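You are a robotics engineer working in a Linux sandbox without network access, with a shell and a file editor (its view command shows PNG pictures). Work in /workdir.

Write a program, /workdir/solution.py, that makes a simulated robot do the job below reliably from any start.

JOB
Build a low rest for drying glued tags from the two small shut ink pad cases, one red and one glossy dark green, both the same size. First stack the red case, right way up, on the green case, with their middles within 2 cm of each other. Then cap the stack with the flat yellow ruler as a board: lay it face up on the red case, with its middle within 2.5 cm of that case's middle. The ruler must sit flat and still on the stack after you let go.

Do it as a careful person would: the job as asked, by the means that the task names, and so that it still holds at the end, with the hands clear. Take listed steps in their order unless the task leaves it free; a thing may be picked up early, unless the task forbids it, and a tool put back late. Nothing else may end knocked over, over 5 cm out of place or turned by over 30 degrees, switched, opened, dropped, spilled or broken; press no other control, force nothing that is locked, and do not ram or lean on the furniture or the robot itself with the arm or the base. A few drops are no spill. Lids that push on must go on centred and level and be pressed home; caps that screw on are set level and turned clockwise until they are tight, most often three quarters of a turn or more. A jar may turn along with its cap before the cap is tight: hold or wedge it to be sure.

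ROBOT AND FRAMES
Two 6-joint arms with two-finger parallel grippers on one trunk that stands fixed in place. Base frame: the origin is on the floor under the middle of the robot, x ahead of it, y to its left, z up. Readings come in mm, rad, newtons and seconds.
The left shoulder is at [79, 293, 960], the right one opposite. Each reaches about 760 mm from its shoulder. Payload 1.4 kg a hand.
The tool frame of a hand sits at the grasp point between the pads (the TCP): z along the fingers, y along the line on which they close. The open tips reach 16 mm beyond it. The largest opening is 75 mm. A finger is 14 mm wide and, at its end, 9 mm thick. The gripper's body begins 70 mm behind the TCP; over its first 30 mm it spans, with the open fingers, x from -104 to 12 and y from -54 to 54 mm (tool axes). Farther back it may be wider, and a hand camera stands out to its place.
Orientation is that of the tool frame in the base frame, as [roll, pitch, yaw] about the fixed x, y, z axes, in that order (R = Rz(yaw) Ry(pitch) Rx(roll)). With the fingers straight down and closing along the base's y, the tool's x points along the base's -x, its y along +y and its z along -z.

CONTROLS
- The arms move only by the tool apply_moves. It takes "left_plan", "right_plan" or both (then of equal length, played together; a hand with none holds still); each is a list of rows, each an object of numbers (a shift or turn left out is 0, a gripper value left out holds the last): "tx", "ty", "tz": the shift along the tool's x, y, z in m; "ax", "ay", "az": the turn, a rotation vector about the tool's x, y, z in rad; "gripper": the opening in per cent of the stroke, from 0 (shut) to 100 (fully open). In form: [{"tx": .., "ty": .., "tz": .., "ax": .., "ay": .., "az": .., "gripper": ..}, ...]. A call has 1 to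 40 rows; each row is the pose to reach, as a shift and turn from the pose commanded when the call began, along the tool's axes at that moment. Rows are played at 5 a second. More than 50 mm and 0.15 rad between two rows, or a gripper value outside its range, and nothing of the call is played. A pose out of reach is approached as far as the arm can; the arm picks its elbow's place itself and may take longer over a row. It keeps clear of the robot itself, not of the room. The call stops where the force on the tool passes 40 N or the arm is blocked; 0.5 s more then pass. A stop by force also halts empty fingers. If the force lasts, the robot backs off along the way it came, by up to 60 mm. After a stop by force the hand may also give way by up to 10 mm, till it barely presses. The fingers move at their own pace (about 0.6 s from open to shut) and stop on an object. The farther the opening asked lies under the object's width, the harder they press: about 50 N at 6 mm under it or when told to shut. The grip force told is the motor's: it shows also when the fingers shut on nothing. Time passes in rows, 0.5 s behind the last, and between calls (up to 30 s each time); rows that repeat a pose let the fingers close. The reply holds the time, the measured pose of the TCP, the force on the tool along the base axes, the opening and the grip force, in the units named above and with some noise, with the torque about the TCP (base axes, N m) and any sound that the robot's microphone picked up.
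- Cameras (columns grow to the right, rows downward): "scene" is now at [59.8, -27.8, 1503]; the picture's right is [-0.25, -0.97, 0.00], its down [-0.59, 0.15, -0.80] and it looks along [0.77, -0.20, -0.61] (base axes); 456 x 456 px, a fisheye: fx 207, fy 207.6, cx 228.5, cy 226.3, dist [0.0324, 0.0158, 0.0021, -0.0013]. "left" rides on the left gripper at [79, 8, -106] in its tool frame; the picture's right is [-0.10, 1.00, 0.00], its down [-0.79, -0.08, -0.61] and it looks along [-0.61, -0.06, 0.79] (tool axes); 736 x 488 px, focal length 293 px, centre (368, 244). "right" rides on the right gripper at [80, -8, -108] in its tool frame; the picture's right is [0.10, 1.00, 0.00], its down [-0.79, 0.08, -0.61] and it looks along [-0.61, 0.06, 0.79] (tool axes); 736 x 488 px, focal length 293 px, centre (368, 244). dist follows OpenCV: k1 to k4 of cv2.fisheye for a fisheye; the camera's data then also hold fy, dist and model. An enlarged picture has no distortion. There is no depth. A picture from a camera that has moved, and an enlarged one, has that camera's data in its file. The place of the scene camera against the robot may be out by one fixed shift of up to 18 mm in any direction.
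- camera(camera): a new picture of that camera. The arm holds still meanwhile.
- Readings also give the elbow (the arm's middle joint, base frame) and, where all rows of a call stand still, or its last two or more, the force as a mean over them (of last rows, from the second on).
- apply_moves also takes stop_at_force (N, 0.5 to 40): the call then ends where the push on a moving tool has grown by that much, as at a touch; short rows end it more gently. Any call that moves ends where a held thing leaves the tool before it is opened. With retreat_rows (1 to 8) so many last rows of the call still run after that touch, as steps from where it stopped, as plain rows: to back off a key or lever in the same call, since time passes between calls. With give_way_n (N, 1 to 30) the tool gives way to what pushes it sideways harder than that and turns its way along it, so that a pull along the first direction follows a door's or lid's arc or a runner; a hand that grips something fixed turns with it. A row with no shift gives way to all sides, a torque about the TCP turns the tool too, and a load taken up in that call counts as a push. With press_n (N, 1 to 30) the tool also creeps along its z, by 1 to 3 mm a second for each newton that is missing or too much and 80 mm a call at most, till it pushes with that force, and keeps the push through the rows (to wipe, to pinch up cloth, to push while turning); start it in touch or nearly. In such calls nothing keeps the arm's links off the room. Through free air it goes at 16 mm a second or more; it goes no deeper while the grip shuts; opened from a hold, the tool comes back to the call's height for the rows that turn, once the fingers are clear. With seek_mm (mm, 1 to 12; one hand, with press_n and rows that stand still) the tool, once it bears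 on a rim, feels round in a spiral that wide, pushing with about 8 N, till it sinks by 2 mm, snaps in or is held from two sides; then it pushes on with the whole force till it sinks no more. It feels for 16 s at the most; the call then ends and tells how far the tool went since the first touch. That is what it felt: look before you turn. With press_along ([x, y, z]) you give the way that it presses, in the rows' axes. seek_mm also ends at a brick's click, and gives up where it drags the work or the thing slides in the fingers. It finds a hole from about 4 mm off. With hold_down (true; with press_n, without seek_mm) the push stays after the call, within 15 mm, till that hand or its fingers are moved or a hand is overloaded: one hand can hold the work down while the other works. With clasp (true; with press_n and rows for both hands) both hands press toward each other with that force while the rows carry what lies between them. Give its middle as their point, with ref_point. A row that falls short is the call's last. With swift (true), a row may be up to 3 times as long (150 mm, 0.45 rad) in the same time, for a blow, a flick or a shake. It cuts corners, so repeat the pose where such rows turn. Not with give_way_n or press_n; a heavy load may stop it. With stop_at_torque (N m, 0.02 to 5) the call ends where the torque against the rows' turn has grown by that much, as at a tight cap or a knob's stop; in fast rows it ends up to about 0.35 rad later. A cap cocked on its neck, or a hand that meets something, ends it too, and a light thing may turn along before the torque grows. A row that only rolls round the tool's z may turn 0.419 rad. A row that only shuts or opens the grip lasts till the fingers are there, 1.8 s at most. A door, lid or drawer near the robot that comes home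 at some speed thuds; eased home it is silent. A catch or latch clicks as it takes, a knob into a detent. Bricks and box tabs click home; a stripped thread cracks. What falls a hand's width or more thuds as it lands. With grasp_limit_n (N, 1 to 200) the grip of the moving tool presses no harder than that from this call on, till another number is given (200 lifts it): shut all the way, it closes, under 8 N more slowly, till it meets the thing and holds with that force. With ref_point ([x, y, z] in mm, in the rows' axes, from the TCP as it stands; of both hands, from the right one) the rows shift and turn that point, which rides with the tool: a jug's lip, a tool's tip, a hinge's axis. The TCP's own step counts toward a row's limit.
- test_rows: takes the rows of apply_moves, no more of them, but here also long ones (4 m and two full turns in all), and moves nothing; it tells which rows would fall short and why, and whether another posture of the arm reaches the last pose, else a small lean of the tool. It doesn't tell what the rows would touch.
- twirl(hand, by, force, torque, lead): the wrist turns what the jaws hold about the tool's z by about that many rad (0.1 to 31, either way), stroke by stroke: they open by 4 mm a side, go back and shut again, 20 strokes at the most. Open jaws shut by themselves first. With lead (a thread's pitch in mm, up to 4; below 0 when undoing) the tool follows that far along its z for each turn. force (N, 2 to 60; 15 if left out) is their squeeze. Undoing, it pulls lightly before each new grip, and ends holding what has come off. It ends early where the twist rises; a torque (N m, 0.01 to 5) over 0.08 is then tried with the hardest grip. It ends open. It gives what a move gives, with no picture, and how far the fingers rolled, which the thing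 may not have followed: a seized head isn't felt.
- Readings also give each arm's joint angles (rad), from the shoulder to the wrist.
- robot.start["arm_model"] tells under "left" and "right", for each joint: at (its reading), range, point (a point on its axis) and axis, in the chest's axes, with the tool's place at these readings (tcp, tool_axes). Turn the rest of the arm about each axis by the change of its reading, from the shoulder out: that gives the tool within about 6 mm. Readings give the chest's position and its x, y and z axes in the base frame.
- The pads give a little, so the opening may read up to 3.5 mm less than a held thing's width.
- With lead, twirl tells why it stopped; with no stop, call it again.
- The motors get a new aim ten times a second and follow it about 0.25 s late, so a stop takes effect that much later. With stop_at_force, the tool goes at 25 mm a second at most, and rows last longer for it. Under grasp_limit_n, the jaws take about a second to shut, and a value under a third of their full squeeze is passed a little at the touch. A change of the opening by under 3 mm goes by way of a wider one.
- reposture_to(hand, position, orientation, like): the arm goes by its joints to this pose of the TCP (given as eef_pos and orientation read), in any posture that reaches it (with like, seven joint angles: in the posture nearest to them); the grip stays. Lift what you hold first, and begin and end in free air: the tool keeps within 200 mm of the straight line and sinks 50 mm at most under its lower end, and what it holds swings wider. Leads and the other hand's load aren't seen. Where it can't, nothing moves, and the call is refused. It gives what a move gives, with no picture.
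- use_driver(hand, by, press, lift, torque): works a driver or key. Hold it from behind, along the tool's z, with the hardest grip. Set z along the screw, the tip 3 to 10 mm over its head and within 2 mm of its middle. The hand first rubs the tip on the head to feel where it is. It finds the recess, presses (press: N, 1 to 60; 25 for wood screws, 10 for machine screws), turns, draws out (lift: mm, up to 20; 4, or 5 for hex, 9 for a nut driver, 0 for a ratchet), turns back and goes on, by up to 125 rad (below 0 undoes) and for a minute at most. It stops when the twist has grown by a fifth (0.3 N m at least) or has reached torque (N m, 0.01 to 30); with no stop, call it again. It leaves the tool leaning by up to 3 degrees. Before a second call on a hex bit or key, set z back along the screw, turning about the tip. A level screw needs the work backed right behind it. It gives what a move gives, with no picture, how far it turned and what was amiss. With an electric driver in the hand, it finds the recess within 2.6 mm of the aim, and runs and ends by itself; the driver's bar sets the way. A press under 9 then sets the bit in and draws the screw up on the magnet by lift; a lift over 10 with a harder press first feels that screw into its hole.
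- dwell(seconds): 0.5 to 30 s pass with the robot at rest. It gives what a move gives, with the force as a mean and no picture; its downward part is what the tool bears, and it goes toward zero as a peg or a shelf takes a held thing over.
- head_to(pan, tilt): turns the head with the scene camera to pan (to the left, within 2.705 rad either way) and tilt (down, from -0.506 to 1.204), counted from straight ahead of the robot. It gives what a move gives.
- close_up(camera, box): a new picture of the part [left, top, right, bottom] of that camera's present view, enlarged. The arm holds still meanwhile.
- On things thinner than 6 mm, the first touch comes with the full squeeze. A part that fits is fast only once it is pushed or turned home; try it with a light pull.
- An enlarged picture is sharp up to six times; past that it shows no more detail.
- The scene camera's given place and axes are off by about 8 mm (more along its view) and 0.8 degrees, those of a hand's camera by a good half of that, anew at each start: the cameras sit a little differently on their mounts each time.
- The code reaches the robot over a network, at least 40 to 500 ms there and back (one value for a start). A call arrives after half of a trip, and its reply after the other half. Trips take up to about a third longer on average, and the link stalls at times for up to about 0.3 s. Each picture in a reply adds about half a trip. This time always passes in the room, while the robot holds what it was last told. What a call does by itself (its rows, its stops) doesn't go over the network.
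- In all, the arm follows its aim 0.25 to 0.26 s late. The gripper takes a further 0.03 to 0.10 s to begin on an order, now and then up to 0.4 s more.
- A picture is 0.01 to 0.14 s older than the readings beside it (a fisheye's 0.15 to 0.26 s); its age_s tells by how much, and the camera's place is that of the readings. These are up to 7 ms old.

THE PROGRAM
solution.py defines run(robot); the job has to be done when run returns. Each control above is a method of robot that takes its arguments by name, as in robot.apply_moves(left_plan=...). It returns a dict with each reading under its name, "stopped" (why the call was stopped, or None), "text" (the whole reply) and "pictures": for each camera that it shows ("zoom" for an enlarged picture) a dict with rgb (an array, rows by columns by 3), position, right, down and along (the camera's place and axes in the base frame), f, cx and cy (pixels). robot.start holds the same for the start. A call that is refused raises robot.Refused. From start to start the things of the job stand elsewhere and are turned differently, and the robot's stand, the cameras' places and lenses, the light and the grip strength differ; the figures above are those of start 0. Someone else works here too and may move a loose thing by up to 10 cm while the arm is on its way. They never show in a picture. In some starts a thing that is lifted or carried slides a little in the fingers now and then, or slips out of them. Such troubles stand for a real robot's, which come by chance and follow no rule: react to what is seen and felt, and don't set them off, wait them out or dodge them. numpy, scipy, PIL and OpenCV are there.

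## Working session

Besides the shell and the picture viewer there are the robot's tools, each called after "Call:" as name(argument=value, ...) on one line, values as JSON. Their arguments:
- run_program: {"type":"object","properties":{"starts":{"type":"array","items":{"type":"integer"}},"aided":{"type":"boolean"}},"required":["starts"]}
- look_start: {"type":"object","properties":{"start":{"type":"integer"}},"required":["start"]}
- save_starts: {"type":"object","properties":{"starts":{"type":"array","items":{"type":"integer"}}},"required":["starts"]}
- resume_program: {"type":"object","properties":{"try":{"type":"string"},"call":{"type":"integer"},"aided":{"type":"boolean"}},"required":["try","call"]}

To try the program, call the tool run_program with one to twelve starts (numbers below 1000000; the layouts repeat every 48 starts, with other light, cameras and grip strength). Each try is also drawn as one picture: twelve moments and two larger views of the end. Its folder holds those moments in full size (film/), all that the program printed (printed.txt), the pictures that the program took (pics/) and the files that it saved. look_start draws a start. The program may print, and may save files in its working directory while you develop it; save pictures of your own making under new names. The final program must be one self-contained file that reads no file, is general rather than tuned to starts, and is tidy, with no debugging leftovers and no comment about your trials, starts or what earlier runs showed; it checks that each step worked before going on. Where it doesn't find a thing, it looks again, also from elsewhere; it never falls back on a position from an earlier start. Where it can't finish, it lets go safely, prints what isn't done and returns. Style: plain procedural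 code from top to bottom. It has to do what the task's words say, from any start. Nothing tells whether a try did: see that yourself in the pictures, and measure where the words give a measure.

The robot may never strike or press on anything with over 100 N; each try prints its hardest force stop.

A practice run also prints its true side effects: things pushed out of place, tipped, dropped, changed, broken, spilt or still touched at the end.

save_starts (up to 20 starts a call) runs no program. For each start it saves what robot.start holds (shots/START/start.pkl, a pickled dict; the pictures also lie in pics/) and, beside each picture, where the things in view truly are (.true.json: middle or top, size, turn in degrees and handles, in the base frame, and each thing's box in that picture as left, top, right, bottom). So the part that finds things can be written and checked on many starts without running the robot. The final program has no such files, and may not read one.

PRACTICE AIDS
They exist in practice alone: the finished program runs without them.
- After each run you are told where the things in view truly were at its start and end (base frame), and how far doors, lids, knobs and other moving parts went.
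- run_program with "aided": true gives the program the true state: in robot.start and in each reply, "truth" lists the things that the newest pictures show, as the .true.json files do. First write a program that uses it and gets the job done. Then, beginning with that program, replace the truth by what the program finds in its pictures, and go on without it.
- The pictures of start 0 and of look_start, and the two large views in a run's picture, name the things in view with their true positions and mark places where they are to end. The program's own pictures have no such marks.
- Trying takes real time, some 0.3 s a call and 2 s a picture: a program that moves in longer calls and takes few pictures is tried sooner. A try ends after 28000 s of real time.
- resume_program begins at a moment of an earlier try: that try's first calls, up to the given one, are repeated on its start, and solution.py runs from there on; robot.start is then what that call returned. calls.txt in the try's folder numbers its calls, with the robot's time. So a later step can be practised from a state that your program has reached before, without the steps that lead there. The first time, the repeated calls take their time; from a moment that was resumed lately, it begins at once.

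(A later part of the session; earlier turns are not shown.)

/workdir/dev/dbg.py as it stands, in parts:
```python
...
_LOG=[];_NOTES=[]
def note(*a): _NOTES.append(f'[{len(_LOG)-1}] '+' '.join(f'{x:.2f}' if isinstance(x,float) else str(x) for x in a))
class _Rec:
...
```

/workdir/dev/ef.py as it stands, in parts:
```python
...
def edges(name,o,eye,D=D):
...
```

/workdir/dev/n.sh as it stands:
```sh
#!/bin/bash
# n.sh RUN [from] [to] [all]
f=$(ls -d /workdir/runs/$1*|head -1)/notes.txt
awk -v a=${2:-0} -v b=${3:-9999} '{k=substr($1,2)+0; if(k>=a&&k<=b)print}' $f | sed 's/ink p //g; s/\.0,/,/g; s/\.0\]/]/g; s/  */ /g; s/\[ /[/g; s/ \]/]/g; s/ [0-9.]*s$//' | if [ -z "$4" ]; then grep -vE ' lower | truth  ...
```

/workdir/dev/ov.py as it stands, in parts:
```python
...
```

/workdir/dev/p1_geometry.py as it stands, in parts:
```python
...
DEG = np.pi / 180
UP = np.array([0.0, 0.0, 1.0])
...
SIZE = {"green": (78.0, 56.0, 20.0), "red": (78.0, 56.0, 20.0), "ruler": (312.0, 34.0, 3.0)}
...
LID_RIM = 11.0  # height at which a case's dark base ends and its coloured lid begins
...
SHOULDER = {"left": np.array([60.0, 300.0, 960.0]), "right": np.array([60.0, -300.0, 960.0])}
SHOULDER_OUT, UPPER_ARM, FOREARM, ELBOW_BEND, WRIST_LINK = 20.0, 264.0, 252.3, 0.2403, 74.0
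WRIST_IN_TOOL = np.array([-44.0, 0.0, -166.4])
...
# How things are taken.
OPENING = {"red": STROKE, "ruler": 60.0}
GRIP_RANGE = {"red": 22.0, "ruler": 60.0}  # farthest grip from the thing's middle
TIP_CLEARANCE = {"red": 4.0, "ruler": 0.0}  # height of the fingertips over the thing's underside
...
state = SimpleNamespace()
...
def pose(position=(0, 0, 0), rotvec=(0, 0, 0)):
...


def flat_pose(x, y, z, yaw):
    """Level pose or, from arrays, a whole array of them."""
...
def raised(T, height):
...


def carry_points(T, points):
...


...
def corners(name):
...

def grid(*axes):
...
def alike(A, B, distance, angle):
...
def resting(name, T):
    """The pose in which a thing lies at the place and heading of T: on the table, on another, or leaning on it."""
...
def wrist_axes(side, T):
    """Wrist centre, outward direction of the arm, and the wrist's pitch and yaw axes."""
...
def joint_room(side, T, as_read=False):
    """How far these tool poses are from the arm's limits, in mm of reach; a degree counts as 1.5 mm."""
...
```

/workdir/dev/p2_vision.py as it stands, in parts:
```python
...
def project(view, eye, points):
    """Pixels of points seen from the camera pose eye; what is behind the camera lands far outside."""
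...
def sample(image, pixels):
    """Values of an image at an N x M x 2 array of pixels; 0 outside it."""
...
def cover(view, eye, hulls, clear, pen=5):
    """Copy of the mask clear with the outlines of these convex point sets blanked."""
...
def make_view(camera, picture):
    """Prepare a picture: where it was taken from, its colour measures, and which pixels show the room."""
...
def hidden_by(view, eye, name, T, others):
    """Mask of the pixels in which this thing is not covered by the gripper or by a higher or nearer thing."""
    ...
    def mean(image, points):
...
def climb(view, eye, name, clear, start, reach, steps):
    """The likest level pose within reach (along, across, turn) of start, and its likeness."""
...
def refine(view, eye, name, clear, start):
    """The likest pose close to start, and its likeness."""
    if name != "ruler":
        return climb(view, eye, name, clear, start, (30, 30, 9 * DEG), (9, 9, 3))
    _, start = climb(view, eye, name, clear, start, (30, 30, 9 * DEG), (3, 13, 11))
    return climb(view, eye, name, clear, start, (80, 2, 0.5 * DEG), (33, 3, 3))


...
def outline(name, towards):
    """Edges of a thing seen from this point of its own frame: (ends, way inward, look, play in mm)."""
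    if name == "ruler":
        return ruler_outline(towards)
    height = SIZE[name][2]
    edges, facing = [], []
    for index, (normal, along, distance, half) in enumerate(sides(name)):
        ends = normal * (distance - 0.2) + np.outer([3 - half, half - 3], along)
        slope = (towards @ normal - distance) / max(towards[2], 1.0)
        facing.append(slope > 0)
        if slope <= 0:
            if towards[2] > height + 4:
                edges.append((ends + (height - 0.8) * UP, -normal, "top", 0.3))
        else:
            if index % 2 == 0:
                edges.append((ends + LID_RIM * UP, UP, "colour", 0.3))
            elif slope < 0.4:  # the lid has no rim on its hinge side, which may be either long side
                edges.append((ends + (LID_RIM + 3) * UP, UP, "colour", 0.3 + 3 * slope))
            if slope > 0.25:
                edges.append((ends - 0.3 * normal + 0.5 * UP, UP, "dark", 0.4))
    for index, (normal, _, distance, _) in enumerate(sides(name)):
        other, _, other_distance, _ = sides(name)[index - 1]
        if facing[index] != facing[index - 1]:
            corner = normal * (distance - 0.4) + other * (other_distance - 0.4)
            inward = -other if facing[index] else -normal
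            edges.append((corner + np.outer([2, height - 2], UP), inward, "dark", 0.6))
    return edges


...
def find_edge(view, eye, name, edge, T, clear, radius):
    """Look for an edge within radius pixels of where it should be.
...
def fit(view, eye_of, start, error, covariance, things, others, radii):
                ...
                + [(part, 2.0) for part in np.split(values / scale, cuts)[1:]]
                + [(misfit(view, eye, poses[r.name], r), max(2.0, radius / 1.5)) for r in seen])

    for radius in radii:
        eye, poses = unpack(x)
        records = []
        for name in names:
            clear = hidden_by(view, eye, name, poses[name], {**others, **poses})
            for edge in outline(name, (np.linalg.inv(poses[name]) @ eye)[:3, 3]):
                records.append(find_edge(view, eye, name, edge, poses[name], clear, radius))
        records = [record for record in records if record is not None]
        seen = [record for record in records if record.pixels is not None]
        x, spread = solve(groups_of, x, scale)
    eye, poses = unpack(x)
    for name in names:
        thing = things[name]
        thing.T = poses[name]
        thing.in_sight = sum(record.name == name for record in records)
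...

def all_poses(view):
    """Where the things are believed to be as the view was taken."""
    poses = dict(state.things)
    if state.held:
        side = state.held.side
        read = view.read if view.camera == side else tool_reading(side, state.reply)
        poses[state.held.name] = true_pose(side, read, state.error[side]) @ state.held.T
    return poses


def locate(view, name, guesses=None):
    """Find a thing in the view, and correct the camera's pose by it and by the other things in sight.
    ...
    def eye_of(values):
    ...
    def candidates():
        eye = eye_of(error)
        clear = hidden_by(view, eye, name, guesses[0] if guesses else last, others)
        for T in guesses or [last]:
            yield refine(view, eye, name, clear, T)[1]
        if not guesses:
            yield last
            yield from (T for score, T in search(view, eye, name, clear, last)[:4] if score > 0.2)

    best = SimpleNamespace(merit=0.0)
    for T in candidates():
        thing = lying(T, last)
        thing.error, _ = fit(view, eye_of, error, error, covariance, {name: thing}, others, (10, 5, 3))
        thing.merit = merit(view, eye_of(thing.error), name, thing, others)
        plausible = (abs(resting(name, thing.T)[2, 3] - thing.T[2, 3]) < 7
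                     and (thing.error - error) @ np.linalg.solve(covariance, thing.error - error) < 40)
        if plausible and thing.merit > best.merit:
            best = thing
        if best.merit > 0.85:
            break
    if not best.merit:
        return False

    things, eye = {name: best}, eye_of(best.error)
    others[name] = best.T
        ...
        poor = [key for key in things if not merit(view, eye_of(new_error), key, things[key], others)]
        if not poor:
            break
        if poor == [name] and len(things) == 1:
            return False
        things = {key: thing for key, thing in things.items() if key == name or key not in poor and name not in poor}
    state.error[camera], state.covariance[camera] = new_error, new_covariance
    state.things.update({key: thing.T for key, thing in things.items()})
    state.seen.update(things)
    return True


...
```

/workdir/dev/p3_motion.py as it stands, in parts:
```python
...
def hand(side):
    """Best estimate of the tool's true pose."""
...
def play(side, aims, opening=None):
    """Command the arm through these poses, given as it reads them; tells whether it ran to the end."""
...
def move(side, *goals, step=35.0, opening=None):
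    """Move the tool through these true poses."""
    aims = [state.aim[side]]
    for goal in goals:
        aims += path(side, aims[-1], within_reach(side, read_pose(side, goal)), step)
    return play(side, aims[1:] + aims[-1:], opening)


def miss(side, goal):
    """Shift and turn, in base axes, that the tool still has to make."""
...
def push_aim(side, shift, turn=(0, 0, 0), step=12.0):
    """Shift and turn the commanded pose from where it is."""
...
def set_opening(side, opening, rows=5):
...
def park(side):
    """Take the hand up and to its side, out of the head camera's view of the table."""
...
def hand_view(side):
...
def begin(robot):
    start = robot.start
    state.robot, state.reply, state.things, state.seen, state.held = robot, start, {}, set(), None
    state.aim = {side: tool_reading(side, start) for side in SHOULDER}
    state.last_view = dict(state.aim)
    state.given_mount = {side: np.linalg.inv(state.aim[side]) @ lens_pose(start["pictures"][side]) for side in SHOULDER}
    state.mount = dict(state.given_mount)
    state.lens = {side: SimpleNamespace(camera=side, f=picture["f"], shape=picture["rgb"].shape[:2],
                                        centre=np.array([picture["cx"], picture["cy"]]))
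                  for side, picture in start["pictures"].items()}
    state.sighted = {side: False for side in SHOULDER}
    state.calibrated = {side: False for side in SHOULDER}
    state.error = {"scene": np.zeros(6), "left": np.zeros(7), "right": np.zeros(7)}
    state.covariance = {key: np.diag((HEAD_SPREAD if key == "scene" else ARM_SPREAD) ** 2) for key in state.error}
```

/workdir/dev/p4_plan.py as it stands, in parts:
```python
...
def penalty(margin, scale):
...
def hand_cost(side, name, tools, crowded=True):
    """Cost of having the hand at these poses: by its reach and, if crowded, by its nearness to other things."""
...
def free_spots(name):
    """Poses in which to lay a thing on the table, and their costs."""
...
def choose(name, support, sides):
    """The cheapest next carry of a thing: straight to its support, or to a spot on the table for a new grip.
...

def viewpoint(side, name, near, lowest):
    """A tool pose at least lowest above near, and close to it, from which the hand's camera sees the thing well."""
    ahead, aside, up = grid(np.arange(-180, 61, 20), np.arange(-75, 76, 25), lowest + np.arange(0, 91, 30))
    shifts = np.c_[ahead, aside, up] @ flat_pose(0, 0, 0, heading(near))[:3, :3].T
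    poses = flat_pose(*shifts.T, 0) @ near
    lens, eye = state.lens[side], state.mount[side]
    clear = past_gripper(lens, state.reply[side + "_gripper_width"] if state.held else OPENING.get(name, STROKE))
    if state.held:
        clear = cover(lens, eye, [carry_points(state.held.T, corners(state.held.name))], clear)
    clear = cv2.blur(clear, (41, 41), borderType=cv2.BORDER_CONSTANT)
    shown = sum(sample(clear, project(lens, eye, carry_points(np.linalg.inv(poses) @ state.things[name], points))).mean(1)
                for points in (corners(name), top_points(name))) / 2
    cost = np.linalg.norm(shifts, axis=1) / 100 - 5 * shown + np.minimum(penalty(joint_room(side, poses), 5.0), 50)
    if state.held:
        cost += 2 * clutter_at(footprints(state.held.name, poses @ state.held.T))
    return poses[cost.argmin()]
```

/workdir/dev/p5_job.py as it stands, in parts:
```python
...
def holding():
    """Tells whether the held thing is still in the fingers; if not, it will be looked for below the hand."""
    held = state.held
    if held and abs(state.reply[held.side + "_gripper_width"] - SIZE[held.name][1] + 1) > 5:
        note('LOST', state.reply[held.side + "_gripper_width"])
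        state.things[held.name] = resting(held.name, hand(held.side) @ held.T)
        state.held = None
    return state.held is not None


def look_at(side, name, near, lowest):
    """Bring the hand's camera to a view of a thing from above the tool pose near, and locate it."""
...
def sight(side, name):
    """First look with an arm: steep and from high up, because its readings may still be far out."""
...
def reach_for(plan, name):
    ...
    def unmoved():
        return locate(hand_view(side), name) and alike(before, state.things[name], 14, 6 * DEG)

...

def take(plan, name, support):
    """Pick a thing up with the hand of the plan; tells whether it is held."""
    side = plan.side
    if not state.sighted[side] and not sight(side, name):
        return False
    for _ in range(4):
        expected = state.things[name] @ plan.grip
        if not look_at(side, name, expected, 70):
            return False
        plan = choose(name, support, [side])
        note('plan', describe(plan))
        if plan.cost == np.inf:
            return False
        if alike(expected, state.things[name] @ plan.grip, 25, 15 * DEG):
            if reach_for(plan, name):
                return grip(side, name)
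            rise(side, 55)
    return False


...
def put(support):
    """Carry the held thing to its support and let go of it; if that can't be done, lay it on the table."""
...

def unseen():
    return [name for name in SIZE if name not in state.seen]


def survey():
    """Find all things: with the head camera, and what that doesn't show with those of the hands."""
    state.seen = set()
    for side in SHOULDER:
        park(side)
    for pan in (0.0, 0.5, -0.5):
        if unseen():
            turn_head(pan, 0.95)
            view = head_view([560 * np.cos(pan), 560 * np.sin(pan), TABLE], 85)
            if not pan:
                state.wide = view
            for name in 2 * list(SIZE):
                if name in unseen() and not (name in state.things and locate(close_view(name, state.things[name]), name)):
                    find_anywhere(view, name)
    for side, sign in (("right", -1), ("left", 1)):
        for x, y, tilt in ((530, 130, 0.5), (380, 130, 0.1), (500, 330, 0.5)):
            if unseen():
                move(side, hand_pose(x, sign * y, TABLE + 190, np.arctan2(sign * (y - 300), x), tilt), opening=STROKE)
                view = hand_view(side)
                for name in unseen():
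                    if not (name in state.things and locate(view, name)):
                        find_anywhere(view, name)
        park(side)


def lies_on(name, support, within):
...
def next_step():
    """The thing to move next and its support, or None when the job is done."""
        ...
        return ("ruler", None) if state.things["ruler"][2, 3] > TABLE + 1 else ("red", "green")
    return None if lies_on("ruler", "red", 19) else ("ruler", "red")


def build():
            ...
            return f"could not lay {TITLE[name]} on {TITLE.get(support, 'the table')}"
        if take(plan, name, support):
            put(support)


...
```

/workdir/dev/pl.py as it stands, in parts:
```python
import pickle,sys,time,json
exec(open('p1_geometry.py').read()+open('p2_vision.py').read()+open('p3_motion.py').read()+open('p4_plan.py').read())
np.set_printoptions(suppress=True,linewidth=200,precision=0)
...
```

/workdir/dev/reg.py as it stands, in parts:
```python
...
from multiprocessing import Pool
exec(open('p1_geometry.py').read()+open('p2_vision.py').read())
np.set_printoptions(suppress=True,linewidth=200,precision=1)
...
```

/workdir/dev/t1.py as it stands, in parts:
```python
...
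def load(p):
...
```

View /workdir/pics/a.png

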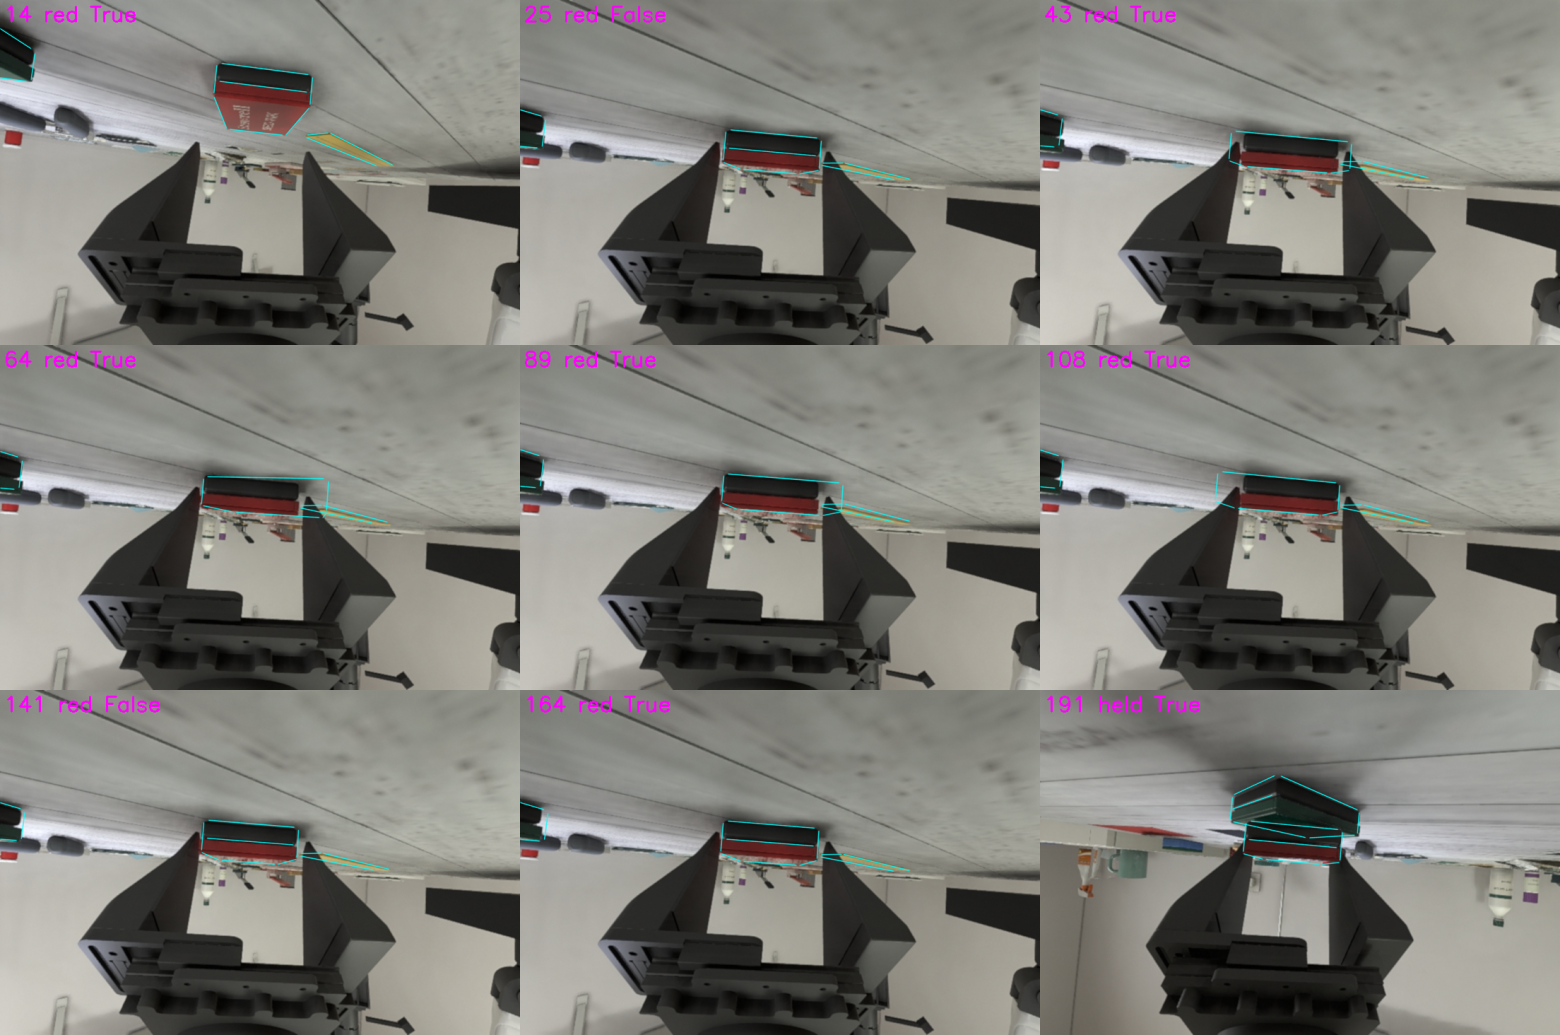

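```bash
cd /workdir/dev; python look.py 015_start3 25 | grep -v ^fit | cut -c1-230| head -4;  ./n.sh 015_start5 84 187 all | grep -v ' lower \| rise ' | sed 's/ err .*//' | cut -c1-120; python show.py 015_start5 85 87 99 102 104 110 137 153 176
```

```text
   red [551.4  47.5 760. ] 79.3 5 7 like 0.46 merit 0.79 [0.41999998688697815, 0.8700000047683716] top[-0.9 -1.1] top[0.3 7.7] col[0.3 0.3] dar[-0.6 -0.3] top[0.5 7.7] dar[ 0.6 -0.5] dar[-0.   0.1]
   red [551.4  47.5 760. ] 79.3 5 7 like 0.46 merit 0.79 [0.41999998688697815, 0.8700000047683716] top[-0.9 -1. ] top[0.3 7.7] col[0.3 0.3] dar[-0.6 -0.3] top[0.5 7.7] dar[ 0.6 -0.5] dar[-0.   0.1]
   red [543.2  50.5 760. ] -9.0 3 5 like 0.64 merit 0.72 [0.4000000059604645, 0.8500000238418579] top[-5. -0.] top[0.8 1. ] top:- dar[ 0.4 -0.3] dar[0.1 0.1] dar:no
   red [543.2  50.5 760. ] -9.0 3 5 like 0.64 merit 0.72 [0.4000000059604645, 0.8500000238418579] top[-5. -0.] top[0.9 1.1] top:- dar[ 0.4 -0.3] dar[0.1 0.1] dar:no
[84] truth [556, -126, 788] -162.0 0 | [553, -127, 768] 108.0 0 | ruler [458, 102, 761] 61.0 0
[84] look right ruler True [467.6 82.3 760.] 61 moved [-0. -0.5] -0.0
[84] down True True [0.6 0.1 -0.5] [-0.1 -0.4 0.6]
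[85] width 32.40
[86] truth [556, -126, 788] -162.0 0 | [553, -127, 768] 108.0 0 | ruler [460, 104, 762] 61.0 0
[86] hold True [-0. 0.1 -0.] [0. 1.3 -0.1]
[91] truth [556, -126, 788] -162.0 0 | [553, -127, 768] 108.0 0 | ruler [463, 107, 833] 61.0 0
[91] hold True [0.2 -0.1 0.4] [0. -0. 0.]
[91] plan right cost 0.0 tilt 29 back 1 final True goal [564.4 -146.5 800.] 17
[93] truth [556, -126, 788] -162.0 0 | [553, -127, 768] 108.0 0 | ruler [527, -55, 828] 18.0 1
[93] hold True [0. 0.1 -0.2] [-0. 0.2 0.1]
[93] look right red True [563.3 -146.1 780.] 17 moved [-0.9 0.7] -0.4
[93] plan right cost 0.0 tilt 29 back 1 final True goal [563.3 -146.1 800.] 17
[94] STOPPED stopped in row 4 (right hand): the held thing left the tool; the commanded pose is now the measured one
[94] AIM RESET 80.11
[94] LOST 0.00
[99] look scene green False
[100] look scene green False
[101] look scene green False
[102] look scene red False
[103] look scene red False
[104] look scene ruler True [534.3 -67.1 760.] 31 moved [-2.5 54.8] 27.9
[105] look scene green True [564.8 -148.2 760.] 109 moved [-0.2 6.4] 0.8
[106] look scene red False
[107] look scene red False
[111] look scene red True [566.1 -146.1 780.] 18 moved [2.7 -0.8] 1.0
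[111] SURVEY [] gaps [2.6, 85]
[111] plan right cost 1.1 tilt 28 back -36 final True goal [566.1 -146.1 800.] 18
[113] truth [556, -127, 788] -161.0 0 | [554, -128, 768] 109.0 0 | ruler [526, -47, 761] 31.0 180
[113] look right ruler True [535.7 -66.7 760.] 31 moved [-1.1 0.2] 0.3
[113] plan right cost 1.1 tilt 28 back -36 final True goal [563.4 -146.8 800.] 19
[115] truth [556, -127, 788] -161.0 0 | [554, -128, 768] 109.0 0 | ruler [526, -47, 761] 31.0 180
[115] look right ruler True [536.5 -63.9 760.] 30 moved [2.1 1.9] -0.3
[126] truth [556, -127, 788] -161.0 0 | [554, -128, 768] 109.0 0 | ruler [526, -47, 761] 31.0 180
[126] look right ruler True [536.8 -64.3 760.] 30 moved [0. -0.4] -0.1
[126] down True True [1.9 -0.2 -1.5] [-0.6 -1.1 2.1]
[127] width 32.60
[128] truth [556, -127, 788] -161.0 0 | [554, -128, 768] 109.0 0 | ruler [529, -48, 762] 30.0 180
[128] hold True [-0.1 0.6 0.9] [0. 0.6 -0.5]
[133] truth [556, -127, 788] -161.0 0 | [554, -128, 768] 109.0 0 | ruler [529, -47, 831] 31.0 180
[133] hold True [0.1 0.2 -0.2] [0. 1. 0.2]
[133] plan right cost 0.0 tilt 29 back -34 final True goal [568.3 -148.7 800.] 19
[135] truth [556, -127, 788] -161.0 0 | [554, -128, 768] 109.0 0 | ruler [580, -202, 836] 19.0 176
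[135] hold True [0.6 -0.4 -1.5] [0. -3.4 0.3]
[135] look right red True [564.8 -148.1 780.] 18 moved [-3.2 1.7] -0.1
[135] plan right cost 0.1 tilt 26 back -34 final True goal [564.8 -148.1 800.] 18
[137] truth [556, -127, 788] -161.0 0 | [554, -128, 768] 109.0 0 | ruler [552, -127, 825] 20.0 178
[137] hold True [-0.1 -0.3 1.] [0. -0.7 -0.2]
[137] look right red True [565.2 -147.7 780.] 18 moved [0.5 0.2] -0.0
[144] down False [0.9 -0.1 -0.8]
[146] truth [556, -127, 788] -161.0 0 | [554, -128, 768] 109.0 0 | ruler [548, -130, 803] 19.0 179
[146] hold True [-0. -0. 0.] [-0. -0.4 -0.]
```

View /workdir/pics/a.png

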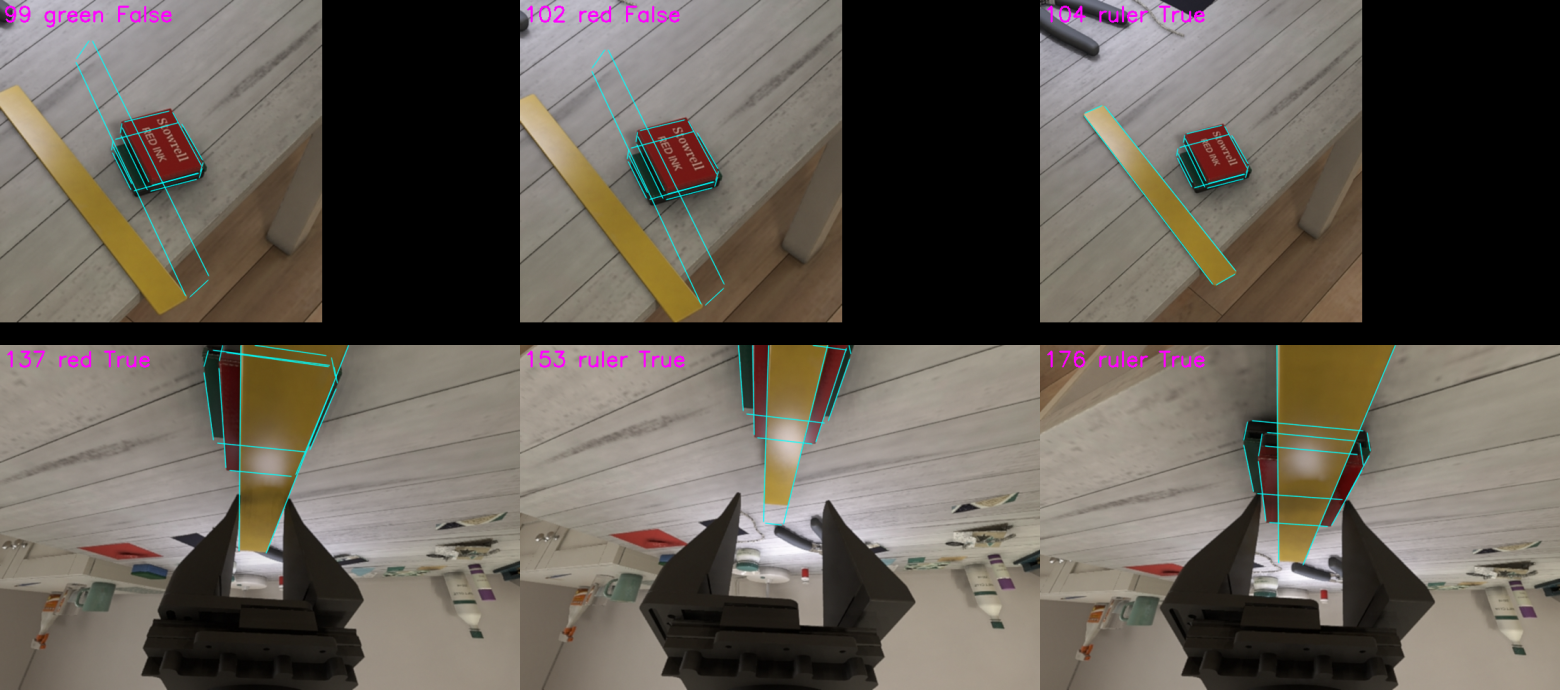

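```bash
cd /workdir/dev; python look.py 015_start3 25 | cut -c1-200 | tail -7; python look.py 015_start5 106 | cut -c1-200|head -12;  python look.py 015_start5 14 | cut -c1-200|head -12; python show.py 015_start5 12 14 20 106
```

```text
fit [-0.1 -1.8 -0.4  1.8] [10.1  4.7  0.2]
   red [551.1  48.  760. ] 79.4 4 7 like 0.52 merit 0.00 [0.41999998688697815, 0.8700000047683716] top[8.3 6.4] top[-0.2  5.6] col[1.  0.8] dar[-0.1 -0.1] top[-0.7  5.6] dar[ 0.3 -0.9] dar[-0.  -0.2]
   green [699.8 -45.8 760. ] 75.2 3 3 like 0.04 merit 0.91 [0.2800000011920929, 0.8299999833106995] top[ 0.1 -0.2] dar[ 0.3 -0.1] col:- dar:- top:- dar[ 1.3 -1.4] dar:-
   ruler [401.5 278.9 760. ] 126.7 2 2 like 0.18 merit 0.00 [0.23999999463558197, 0.23999999463558197] rim[-0.   2.3] rim:- rim[ 0.3 -0.4]
fit [-0.2 -1.9 -0.5  1.9] [10.2  5.5 -0. ]
   red [551.8  48.8 760. ] 79.4 4 7 like 0.54 merit 0.00 [0.41999998688697815, 0.8700000047683716] top[7.3 6.1] top[-0.6  5.1] col[1. 1.] dar[0.  0.1] top[-0.9  5.2] dar[ 0.2 -1. ] dar[-0.1 -0.2]
locate False
fit [0.3 0.3 0.1] [-2.7  5.9  8.2]
   red [ 565.7 -146.6  780. ] 18.7 4 7 like 0.84 merit 0.00 0 top[-0.  -0.3] dar[-4.3 -0.4] col[0.4 0.5] dar[-4.5 -4.7] top[-1.5  0.7] dar[ 0.5 -0.8] dar[-3.4 -4.7]
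fit [0.3 0.3 0.1] [-2.7  5.8  8.1]
   red [ 565.7 -146.5  780. ] 18.7 4 7 like 0.84 merit 0.00 0 top[-0.  -0.3] dar[-4.  -0.5] col[0.4 0.5] dar[-4.5 -4.7] top[-1.5  0.6] dar[ 0.6 -0.8] dar[-3.5 -4.8]
fit [0.4 0.3 0.1] [-2.7  6.   8.2]
   red [ 565.7 -146.6  780. ] 18.8 4 7 like 0.84 merit 0.00 0 top[ 0.  -0.3] dar[-4.4 -0.3] col[0.4 0.5] dar[-4.5 -4.6] top[-1.5  0.8] dar[ 0.5 -0.8] dar[-3.3 -4.5]
fit [0.4 0.3 0.1] [-2.7  6.   8.2]
   red [ 565.7 -146.7  780. ] 18.8 4 7 like 0.84 merit 0.00 0 top[ 0.  -0.3] dar[-4.5 -0.4] col[0.4 0.5] dar[-4.6 -4.6] top[-1.6  0.8] dar[ 0.5 -0.9] dar[-3.2 -4.4]
fit [ 0.   0.5 -0.2] [-6.2 -0.5  2.9]
   red [ 551.7 -144.2  780. ] 108.9 4 7 like 0.56 merit 0.00 0 col:no dar[0.9 1. ] dar[ 0.2 -0.1] top[1.1 1.7] top:no dar[3.1 2. ] dar[ 1.1 -0. ]
locate False
fit [-0.1 -1.   0.2 -4. ] [  4.7 -14.4  -1.4]
   red [560.8   9.5 760. ] 3.6 3 6 like 0.47 merit 0.00 0 top[4.8 5.3] top[-0.3 -0.3] col[-0.   0.5] dar:- top[ 0.3 -0.1] dar:no dar[-2.4 -1.5]
fit [-0.2 -0.7 -0.1 -3.9] [  6.2 -15.2   0.4]
   red [587.8  30.8 760. ] 4.1 2 7 like 0.15 merit 0.00 0 top:no top:no col:no dar:no top[0.5 1. ] dar:no dar[-2.9 -1.5]
fit [-0.1 -1.   0.2 -4. ] [  4.8 -14.6  -1.4]
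   red [560.8   9.5 760. ] 3.6 3 6 like 0.47 merit 0.00 0 top[4.7 5.2] top[-0.4 -0.2] col[0.  0.5] dar:- top[ 0.4 -0.1] dar:no dar[-2.3 -1.4]
fit [-0.1 -0.7 -0.  -3.9] [  5.  -15.1  -0.2]
   red [564.8  26.2 760. ] -85.2 1 6 like 0.19 merit 0.00 0 top:no top[-0.1  0.1] top:no dar:no dar:no dar:no
fit [-0.1 -0.7 -0.  -3.9] [  5.  -15.2  -0.2]
   red [603.6  29.4 760. ] 5.5 0 7 like 0.14 merit 0.00 0 top:no top:no col:no dar:no top:no dar:no dar:no
locate False
```

View /workdir/pics/a.png

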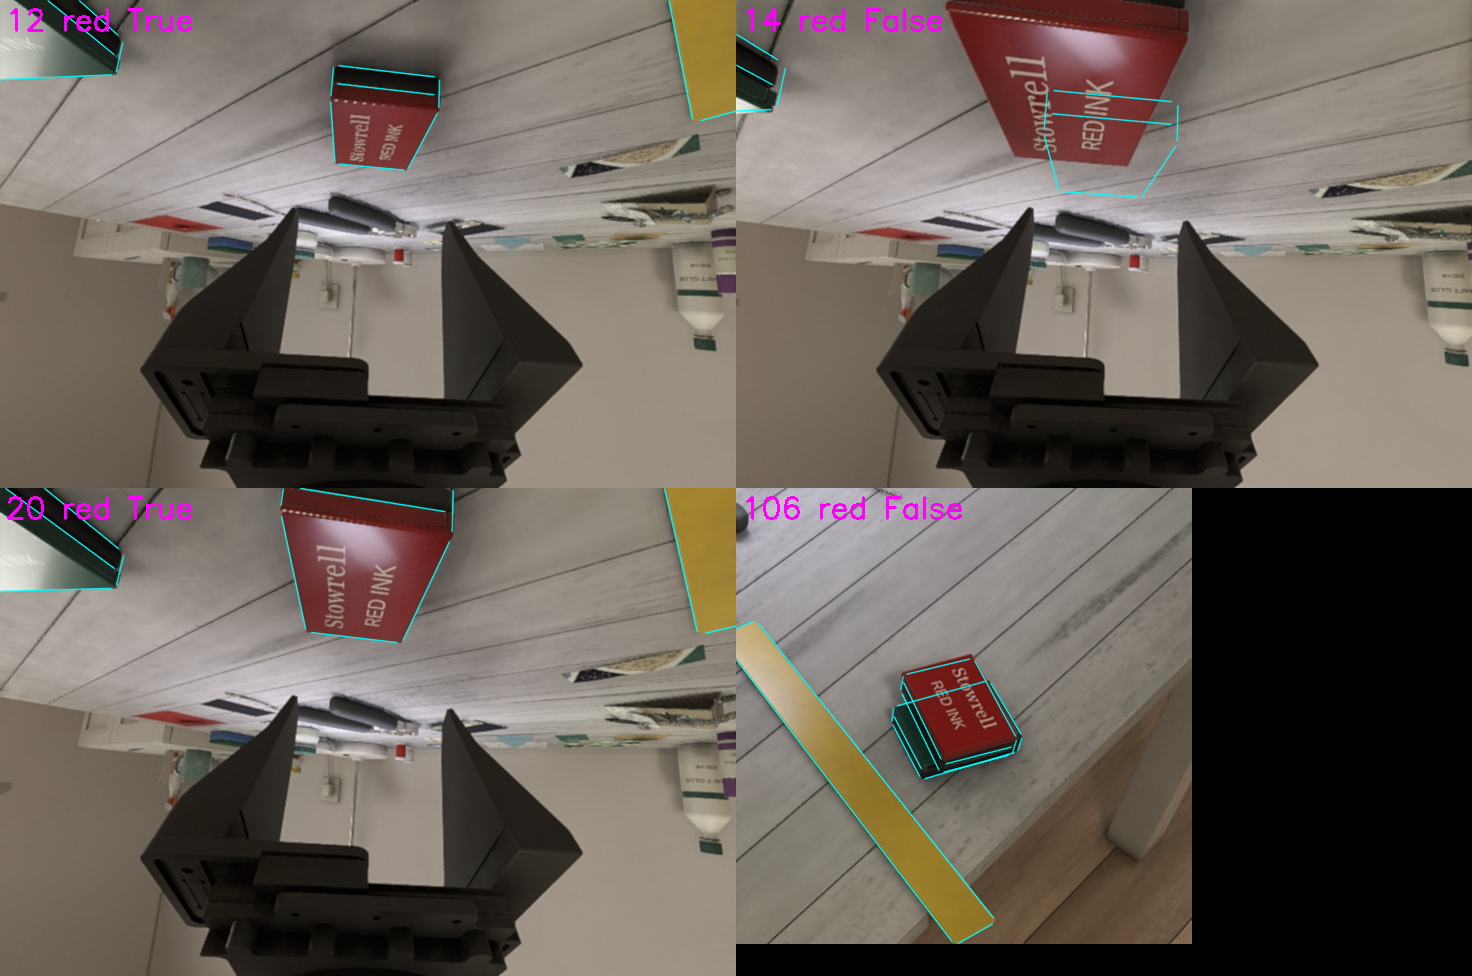

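```bash
cd /workdir/dev; python - <<'E'
s=open('p2_vision.py').read()
def rep(a,b):
    global s
    assert s.count(a)==1,(s.count(a),a)
    s=s.replace(a,b)
rep("if towards[2] > height + 4:","if towards[2] > height + 0.12 * np.linalg.norm(towards[:2]):")
rep('''            elif slope < 0.4:  # the lid has no rim on its hinge side, which may be either long side
                edges.append((ends + (LID_RIM + 3) * UP, UP, "colour", 0.3 + 3 * slope))''',
'''            elif slope < 1.0:  # the lid has no rim on its hinge side, which may be either long side
                edges.append((ends + (LID_RIM + 3) * UP, UP, "colour", 0.3 + 3 * np.sin(np.arctan(slope))))''')
rep('''            for edge in outline(name, (np.linalg.inv(poses[name]) @ eye)[:3, 3]):
                records.append(find_edge(view, eye, name, edge, poses[name], clear, radius))''',
'''            cases = [carry_points(T, corners(key)) for key, T in {**others, **poses}.items() if key not in (name, "ruler")]
            apart = cover(view, eye, cases, clear)
            for edge in outline(name, (np.linalg.inv(poses[name]) @ eye)[:3, 3]):
                records.append(find_edge(view, eye, name, edge, poses[name], apart if edge[2] == "dark" else clear, radius))''')
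rep('''    return climb(view, eye, name, clear, start, (80, 2, 0.5 * DEG), (33, 3, 3))
''','''    shifts = np.arange(-80, 81, 4)
    poses = start @ flat_pose(shifts, 0, 0, 0)
    points = np.linspace([-0.5, 0, 1], [0.5, 0, 1], 79) * SIZE[name]
    gains = sample((view.face[name] - 0.72) * clear, project(view, eye, carry_points(poses, points))).mean(1)
    return climb(view, eye, name, clear, poses[np.argmax(gains - 1e-4 * np.abs(shifts))], (2, 2, 0.5 * DEG), (3, 3, 3))
''')
rep('''        for T in guesses or [last]:
            yield refine(view, eye, name, clear, T)[1]
        if not guesses:
            yield last
''','''        if last is not None:
            yield last
        for T in guesses or [last]:
            yield refine(view, eye, name, clear, T)[1]
        if not guesses:
''')
rep("if plausible and thing.merit > best.merit:","if plausible and thing.merit > best.merit + 0.03:")
rep("    state.seen.update(things)\n","    state.seen.update(key for key, thing in things.items() if key == name or thing.matched >= 3)\n")
open('p2_vision.py','w').write(s)

s=open('p1_geometry.py').read()
rep('"ruler": 60.0}\nGRIP','"ruler": 50.0}\nGRIP')
open('p1_geometry.py','w').write(s)

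s=open('p3_motion.py').read()
rep('''    return play(side, aims[1:] + aims[-1:], opening)''','''    return joint_room(side, aims[-1], as_read=True) > -15 and play(side, aims[1:] + aims[-1:], opening)''')
rep('''"""Move the tool through these true poses."""''','''"""Move the tool through these true poses, unless the last is out of reach; tells whether it got there."""''')
open('p3_motion.py','w').write(s)

s=open('p5_job.py').read()
rep('''; if not, it will be looked for below the hand."""''','''."""''')
rep('''        state.things[held.name] = resting(held.name, hand(held.side) @ held.T)
        state.held = None
    return''','''        state.held = None
    return''')
rep("return locate(hand_view(side), name) and alike(","return locate(hand_view(side), name, [state.things[name]]) and alike(")
rep('''        expected = state.things[name] @ plan.grip
        if not look_at(side, name, expected, 70):
            return False
''','''        plan = choose(name, support, [side])
        expected = state.things[name] @ plan.grip
        if plan.cost == np.inf or not look_at(side, name, expected, 70):
            return False
''')
rep('''def take(plan, name, support):
    """Pick a thing up with the hand of the plan; tells whether it is held."""
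    side = plan.side
''','''def take(side, name, support):
    """Pick a thing up in the way that best suits laying it on the support; tells whether it is held."""
''')
rep("if take(plan, name, support):","if take(plan.side, name, support):")
rep("for name in 2 * list(SIZE):","for name in 2 * list(SIZE)[::-1]:")
open('p5_job.py','w').write(s)
E
time OMP_NUM_THREADS=1 python reg.py 011 012 015 | sed 's/  */ /g; s/\[ /[/g' | grep -v held
```

```text
011_start1: 29 looks, 0 failed
012_start1: 47 looks, 2 failed
 115 left ruler was False now True 
 134 left ruler was False now True 
015_start2: 29 looks, 0 failed
015_start3: 56 looks, 1 failed
 25 right red was False now True 
 43 right red was True now True diff [-0.2 -1.7 3.1] [0.3 -0.2 91.8]
 64 right red was True now True diff [-15.5 -2.7 2.8] [-0.2 0.3 71.7]
 89 right red was True now True diff [-8.4 2.8 3.6] [-0.3 0.3 88. ]
 108 right red was True now True diff [8.3 2. 3.3] [-0.3 -0.2 -88.4]
 114 right red was False now False 
 141 right red was False now True
015_start5: 54 looks, 4 failed
 14 right red was False now False 
 99 scene green was False now False 
 100 scene green was False now False 
 101 scene green was False now False 
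 102 scene red was False now True 
 103 scene red was False now True 
 106 scene red was False now True 
 107 scene red was False now True 
 135 right red was True now True diff [4.4 2.7 -2.6] [-0.3 0.7 -0.2]
 153 right ruler was True now True diff [-72.3 0.4 -0. ] [-2.2 -0.9 -0.4]
real	0m48.194s
user	1m32.398s
sys	0m1.252s
```

```bash
cd /workdir/dev; cat > face.py <<'E'
import pickle,sys,glob,copy
exec(open('p1_geometry.py').read()+open('p2_vision.py').read())
np.set_printoptions(suppress=True,linewidth=200,precision=2)
def marks(view,eye,T,others):
    x,y=np.meshgrid(np.arange(-148,149,1.0),np.arange(-13.5,14,3))
    px=project(view,eye,carry_points(T,np.stack([x,y,0*x+3],-1)))
    light=sample(view.light,px);ok=sample(hidden_by(view,eye,'ruler',T,others)*view.colour['ruler'],px)>0.3
    ok=cv2.erode(np.uint8(ok),np.ones((1,15),np.uint8))>0
    dip=cv2.morphologyEx(light,cv2.MORPH_BLACKHAT,np.ones((1,11),np.uint8))
    both=ok[0]&ok[-1]
    return np.quantile(dip[ok],[0.9,0.97]) if ok.sum()>50 else None,ok.mean(),np.median((light[0]-light[-1])[both]) if both.any() else 0
for d in [d for a in sys.argv[1:] for d in sorted(glob.glob(f'../runs/{a}*'))]:
    L=pickle.load(open(d+'/log.pkl','rb'));S=pickle.load(open(d+'/snap.pkl','rb'));o=[]
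    for s in S:
        if s[1]!='ruler' or not s[2]: continue
        vars(state).update(copy.deepcopy(s[5]));pic=list(L[s[0]][2]['pictures'].values())[0];v=make_view(s[6],pic)
        m=marks(v,s[3],s[4]['ruler'],s[4]);o.append(f'{s[0]}{s[6][0]} {m[0]} {m[2]:.2f}')
    print(d[8:],' | '.join(o))
E
python face.py 011 015
```

```text
011_start1 8s [0.09 0.17] -0.13 | 59l [0.07 0.14] -0.12 | 61l [0.1 0.2] -0.14 | 63l [0.15 0.34] -0.21 | 73l [0.13 0.34] -0.11 | 96l [0.05 0.14] -0.34
015_start2 8s [0.1  0.21] 0.20 | 58s [0.11 0.21] 0.20 | 60r [0.09 0.16] 0.19 | 62r [0.08 0.19] 0.09 | 74r [0.06 0.18] 0.21 | 102r [0.06 0.15] 0.13
015_start3 8s [0.09 0.19] -0.12 | 123s [0.09 0.19] -0.12 | 204s [0.09 0.18] -0.12 | 206l [0.06 0.13] -0.13 | 208l [0.05 0.12] -0.10 | 210l [0.06 0.22] -0.01 | 220l None 0.00 | 247l [0.03 0.1 ] -0.17
015_start5 8s [0.1  0.18] 0.20 | 70r [0.05 0.11] 0.16 | 72r [0.05 0.14] 0.13 | 84r [0.03 0.14] 0.13 | 104s [0.01 0.01] -0.03 | 113r [0.   0.01] 0.02 | 115r [0.01 0.01] 0.02 | 126r [0.01 0.02] 0.00 | 153r [0.01 0.01] -0.09 | 161r [0.   0.01] -0.05 | 163r [0.   0.01] -0.05 | 165r [0.01 0.02] -0.06 | 176r [0.   0.02] -0.03
```

```bash
cd /workdir/dev; python - <<'E'
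def rep(a,b):
    global s
    assert s.count(a)==1,(s.count(a),a)
    s=s.replace(a,b)
s=open('p2_vision.py').read()
rep('''def all_poses(view):''','''def read_face(view, eye, others):
    """Note which way up the ruler lies, if enough of it shows: only its face bears dark marks."""
    T = state.things["ruler"]
    x, y = np.meshgrid(np.arange(-148.0, 149), np.arange(-13.5, 14, 3))
    pixels = project(view, eye, carry_points(T, np.stack([x, y, 0 * x + SIZE["ruler"][2]], -1)))
    shown = sample(hidden_by(view, eye, "ruler", T, others) * view.colour["ruler"], pixels) > 0.3
    shown = cv2.erode(np.uint8(shown), np.ones((1, 15), np.uint8)) > 0
    if shown.mean() > 0.4:
        marks = cv2.morphologyEx(sample(view.light, pixels), cv2.MORPH_BLACKHAT, np.ones((1, 11), np.uint8))
        note('face', view.camera, np.quantile(marks[shown], 0.97), shown.mean())
        state.face_up = np.quantile(marks[shown], 0.97) > 0.06


def all_poses(view):''')
rep('''thing.matched >= 3)
''','''thing.matched >= 3)
    if name == "ruler":
        read_face(view, eye_of(new_error), others)
''')
open('p2_vision.py','w').write(s)

s=open('p3_motion.py').read()
rep("    state.aim = {side: tool","    state.face_up = True\n    state.aim = {side: tool")
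open('p3_motion.py','w').write(s)

s=open('p1_geometry.py').read()
rep("SHOULDER_OUT, UPPER",'OTHER = {"left": "right", "right": "left"}\nSHOULDER_OUT, UPPER')
open('p1_geometry.py','w').write(s)

s=open('p4_plan.py').read()
rep('''def viewpoint(''','''def handover():
    """The cheapest way to turn the held ruler over: tilt it, and let the other hand pinch it and tilt it on."""
    giver, taker = state.held.side, OTHER[state.held.side]
    spots, spot_costs = free_spots("ruler")
    giving, plans = np.linalg.inv(state.held.T), []
    for sign, along, lean, flip in zip(*grid([-1, 1], giving[0, 3] + [-95, 95], [-0.4, 0, 0.4], [0, np.pi])):
        taking = pose((along, 5 * sign, 0), (sign * np.pi / 2, 0, 0)) @ pose(rotvec=(0, lean, 0)) @ pose(rotvec=flip * UP)
        rulers = [spots @ pose(height * UP, (sign * roll * DEG, 0, 0)) for height, roll in ((50, 45), (55, 90), (30, 130))]
        give, takes = rulers[0] @ giving, [ruler @ taking for ruler in rulers]
        apart = (wrist_axes(giver, give)[0] - wrist_axes(taker, takes[0])[0])[:, 1] * np.sign(SHOULDER[giver][1])
        costs = (spot_costs + abs(lean) + penalty(145 - abs(along), 20.0) + penalty(apart - 130, 30.0)
                 + hand_cost(giver, "ruler", give) + sum(hand_cost(taker, "ruler", tools) for tools in takes))
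        best = costs.argmin()
        plans.append(SimpleNamespace(give=give[best], takes=[tools[best] for tools in takes], cost=costs[best]))
    return min(plans, key=lambda plan: plan.cost)


def viewpoint(''')
open('p4_plan.py','w').write(s)

s=open('p5_job.py').read()
rep('''def unseen():''','''def turn_over():
    """Turn the held ruler over by passing it to the other hand; it stays held if that can't be done."""
    giver, taker = state.held.side, OTHER[state.held.side]
    plan = handover()
    note('NOTE handover', plan.cost, plan.give[:3, 3], plan.takes[0][:3, 3])
    if plan.cost == np.inf or not (move(giver, raised(plan.give, 35), plan.give, step=20.0) and holding()):
        return
    takes = [pose(-miss(giver, plan.give)[0]) @ plan.takes[0]] + plan.takes[1:]
    before = takes[0] @ pose((0, 0, -70))
    if not (move(taker, raised(before, 80), before, opening=OPENING["ruler"]) and move(taker, takes[0], step=12.0)):
        park(taker)
        return
    push_aim(taker, *miss(taker, takes[0]))
    set_opening(taker, 0, rows=7)
    set_opening(giver, OPENING["ruler"])
    state.held = None
    move(giver, hand(giver) @ pose((0, 0, -70)), step=15.0)
    park(giver)
    move(taker, *takes[1:], step=20.0)
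    set_opening(taker, 25)
    move(taker, hand(taker) @ pose((0, 0, -70)), step=10.0)


def unseen():''')
rep('''    return None if lies_on("ruler", "red", 19) else ("ruler", "red")
''','''    if not state.face_up:
        return "ruler", None
    return None if lies_on("ruler", "red", 19) else ("ruler", "red")
''')
rep('''        if take(plan.side, name, support):
            put(support)
''','''        turning = name == "ruler" and not state.face_up
        if turning:
            sight(OTHER[plan.side], name)
            park(OTHER[plan.side])
        if take(plan.side, name, support) and turning:
            turn_over()
        if holding():
            put(support)
''')
open('p5_job.py','w').write(s)
for f in('reg.py','look.py','face.py'):
    s=open(f).read()
    if 'def note' not in s: s=s.replace("np.set_printoptions(","def note(*a): pass\nnp.set_printoptions(",1)
    open(f,'w').write(s)
E
cat > e7.py <<'E'

_next=next_step
def next_step():
    step=_next()
    if step==('ruler','red') and not hasattr(state,'forced'):
        state.forced=True;state.face_up=False;return 'ruler',None
    return step
E
./mk.sh p4_plan.py p5_job.py e7.py dbg.py
```

```text
(no output)
```

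Call:
run_program(starts=[6], aided=true)

```text
start 6: the program ran to its end; ended at 339 s after 220 calls; force stops 2, the hardest at 43 N; side effects: none; picture: runs/016_start6/film.png
truly, at the start (base frame, mm): ink pad middle [519.0, -175.0, 768.0], turned 124.0 degrees; ink pad middle [620.0, -112.0, 768.0], turned 91.0 degrees; ruler middle [422.0, 71.0, 761.0], turned 54.0 degrees; card scrap middle [375.0, 325.0, 760.0], turned -31.0 degrees; patterned paper strip middle [566.0, 210.0, 761.0]; red ink pad lid middle [521.0, -174.0, 778.0], turned to -0.0 degrees (shut 0.0, open 150.0); gift tag middle [265.0, 435.0, 760.0], turned 53.0 degrees
truly, at the end (base frame, mm): ink pad middle [623.0, -113.0, 788.0], turned -164.0 degrees; ink pad middle [620.0, -112.0, 768.0], turned 91.0 degrees; ruler middle [619.0, -110.0, 801.0], turned -39.0 degrees; gift tag middle [265.0, 435.0, 760.0], turned 53.0 degrees; journal card middle [350.0, 506.0, 760.0], turned -49.0 degrees; corner rounder lever middle [481.0, 474.0, 809.0], turned to -0.0 degrees (shut 0.0, open 16.0); gift tag middle [205.0, 488.0, 760.0], turned 40.0 degrees; card scrap middle [375.0, 325.0, 760.0], turned -31.0 degrees; journal card middle [286.0, 576.0, 760.0], turned -40.0 degrees; corner rounder middle [470.0, 463.0, 783.0], turned -45.0 degrees; rubber stamp middle [431.0, 594.0, 773.0], turned -41.0 degrees; gift tag middle [156.0, 552.0, 760.0], turned 57.0 degrees; rubber stamp middle [378.0, 647.0, 773.0], turned -50.0 degrees; journal card middle [212.0, 636.0, 760.0], turned -52.0 degrees; pencil middle [329.0, 774.0, 764.0], turned 47.0 degrees; finished flipbook cover middle [633.0, 358.0, 772.0], turned to -0.0 degrees (shut 0.0, open 160.0)
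truly, parts that move: red ink pad lid turns from 0 (shut) to 150 (open) degrees: -0 at the start, -0 to -0 on the way, -0 at the end; corner rounder lever turns from 0 (shut) to 16 (open) degrees: -0 at the start, -0 to -0 on the way, -0 at the end; finished flipbook cover turns from 0 (shut) to 160 (open) degrees: -0 at the start, -0 to -0 on the way, -0 at the end; upper embosser die slides from 0 (shut) to 8 (open) mm: -0 at the start, -0 to -0 on the way, -0 at the end; green ink pad lid turns from 0 (shut) to 150 (open) degrees: -0 at the start, -0 to -0 on the way, -0 at the end; punch pliers handle turns from 0 (shut) to 19 (open) degrees: -0 at the start, -0 to -0 on the way, -0 at the end; finished flipbook flap turns from -8 (shut) to 150 (open) degrees: -0 at the start, -0 to -0 on the way, -0 at the end; white flipbook page turns from 0 (shut) to 125 (open) degrees: -0 at the start, -0 to -0 on the way, -0 at the end
The red case lies on the green one, and the ruler on top.
```

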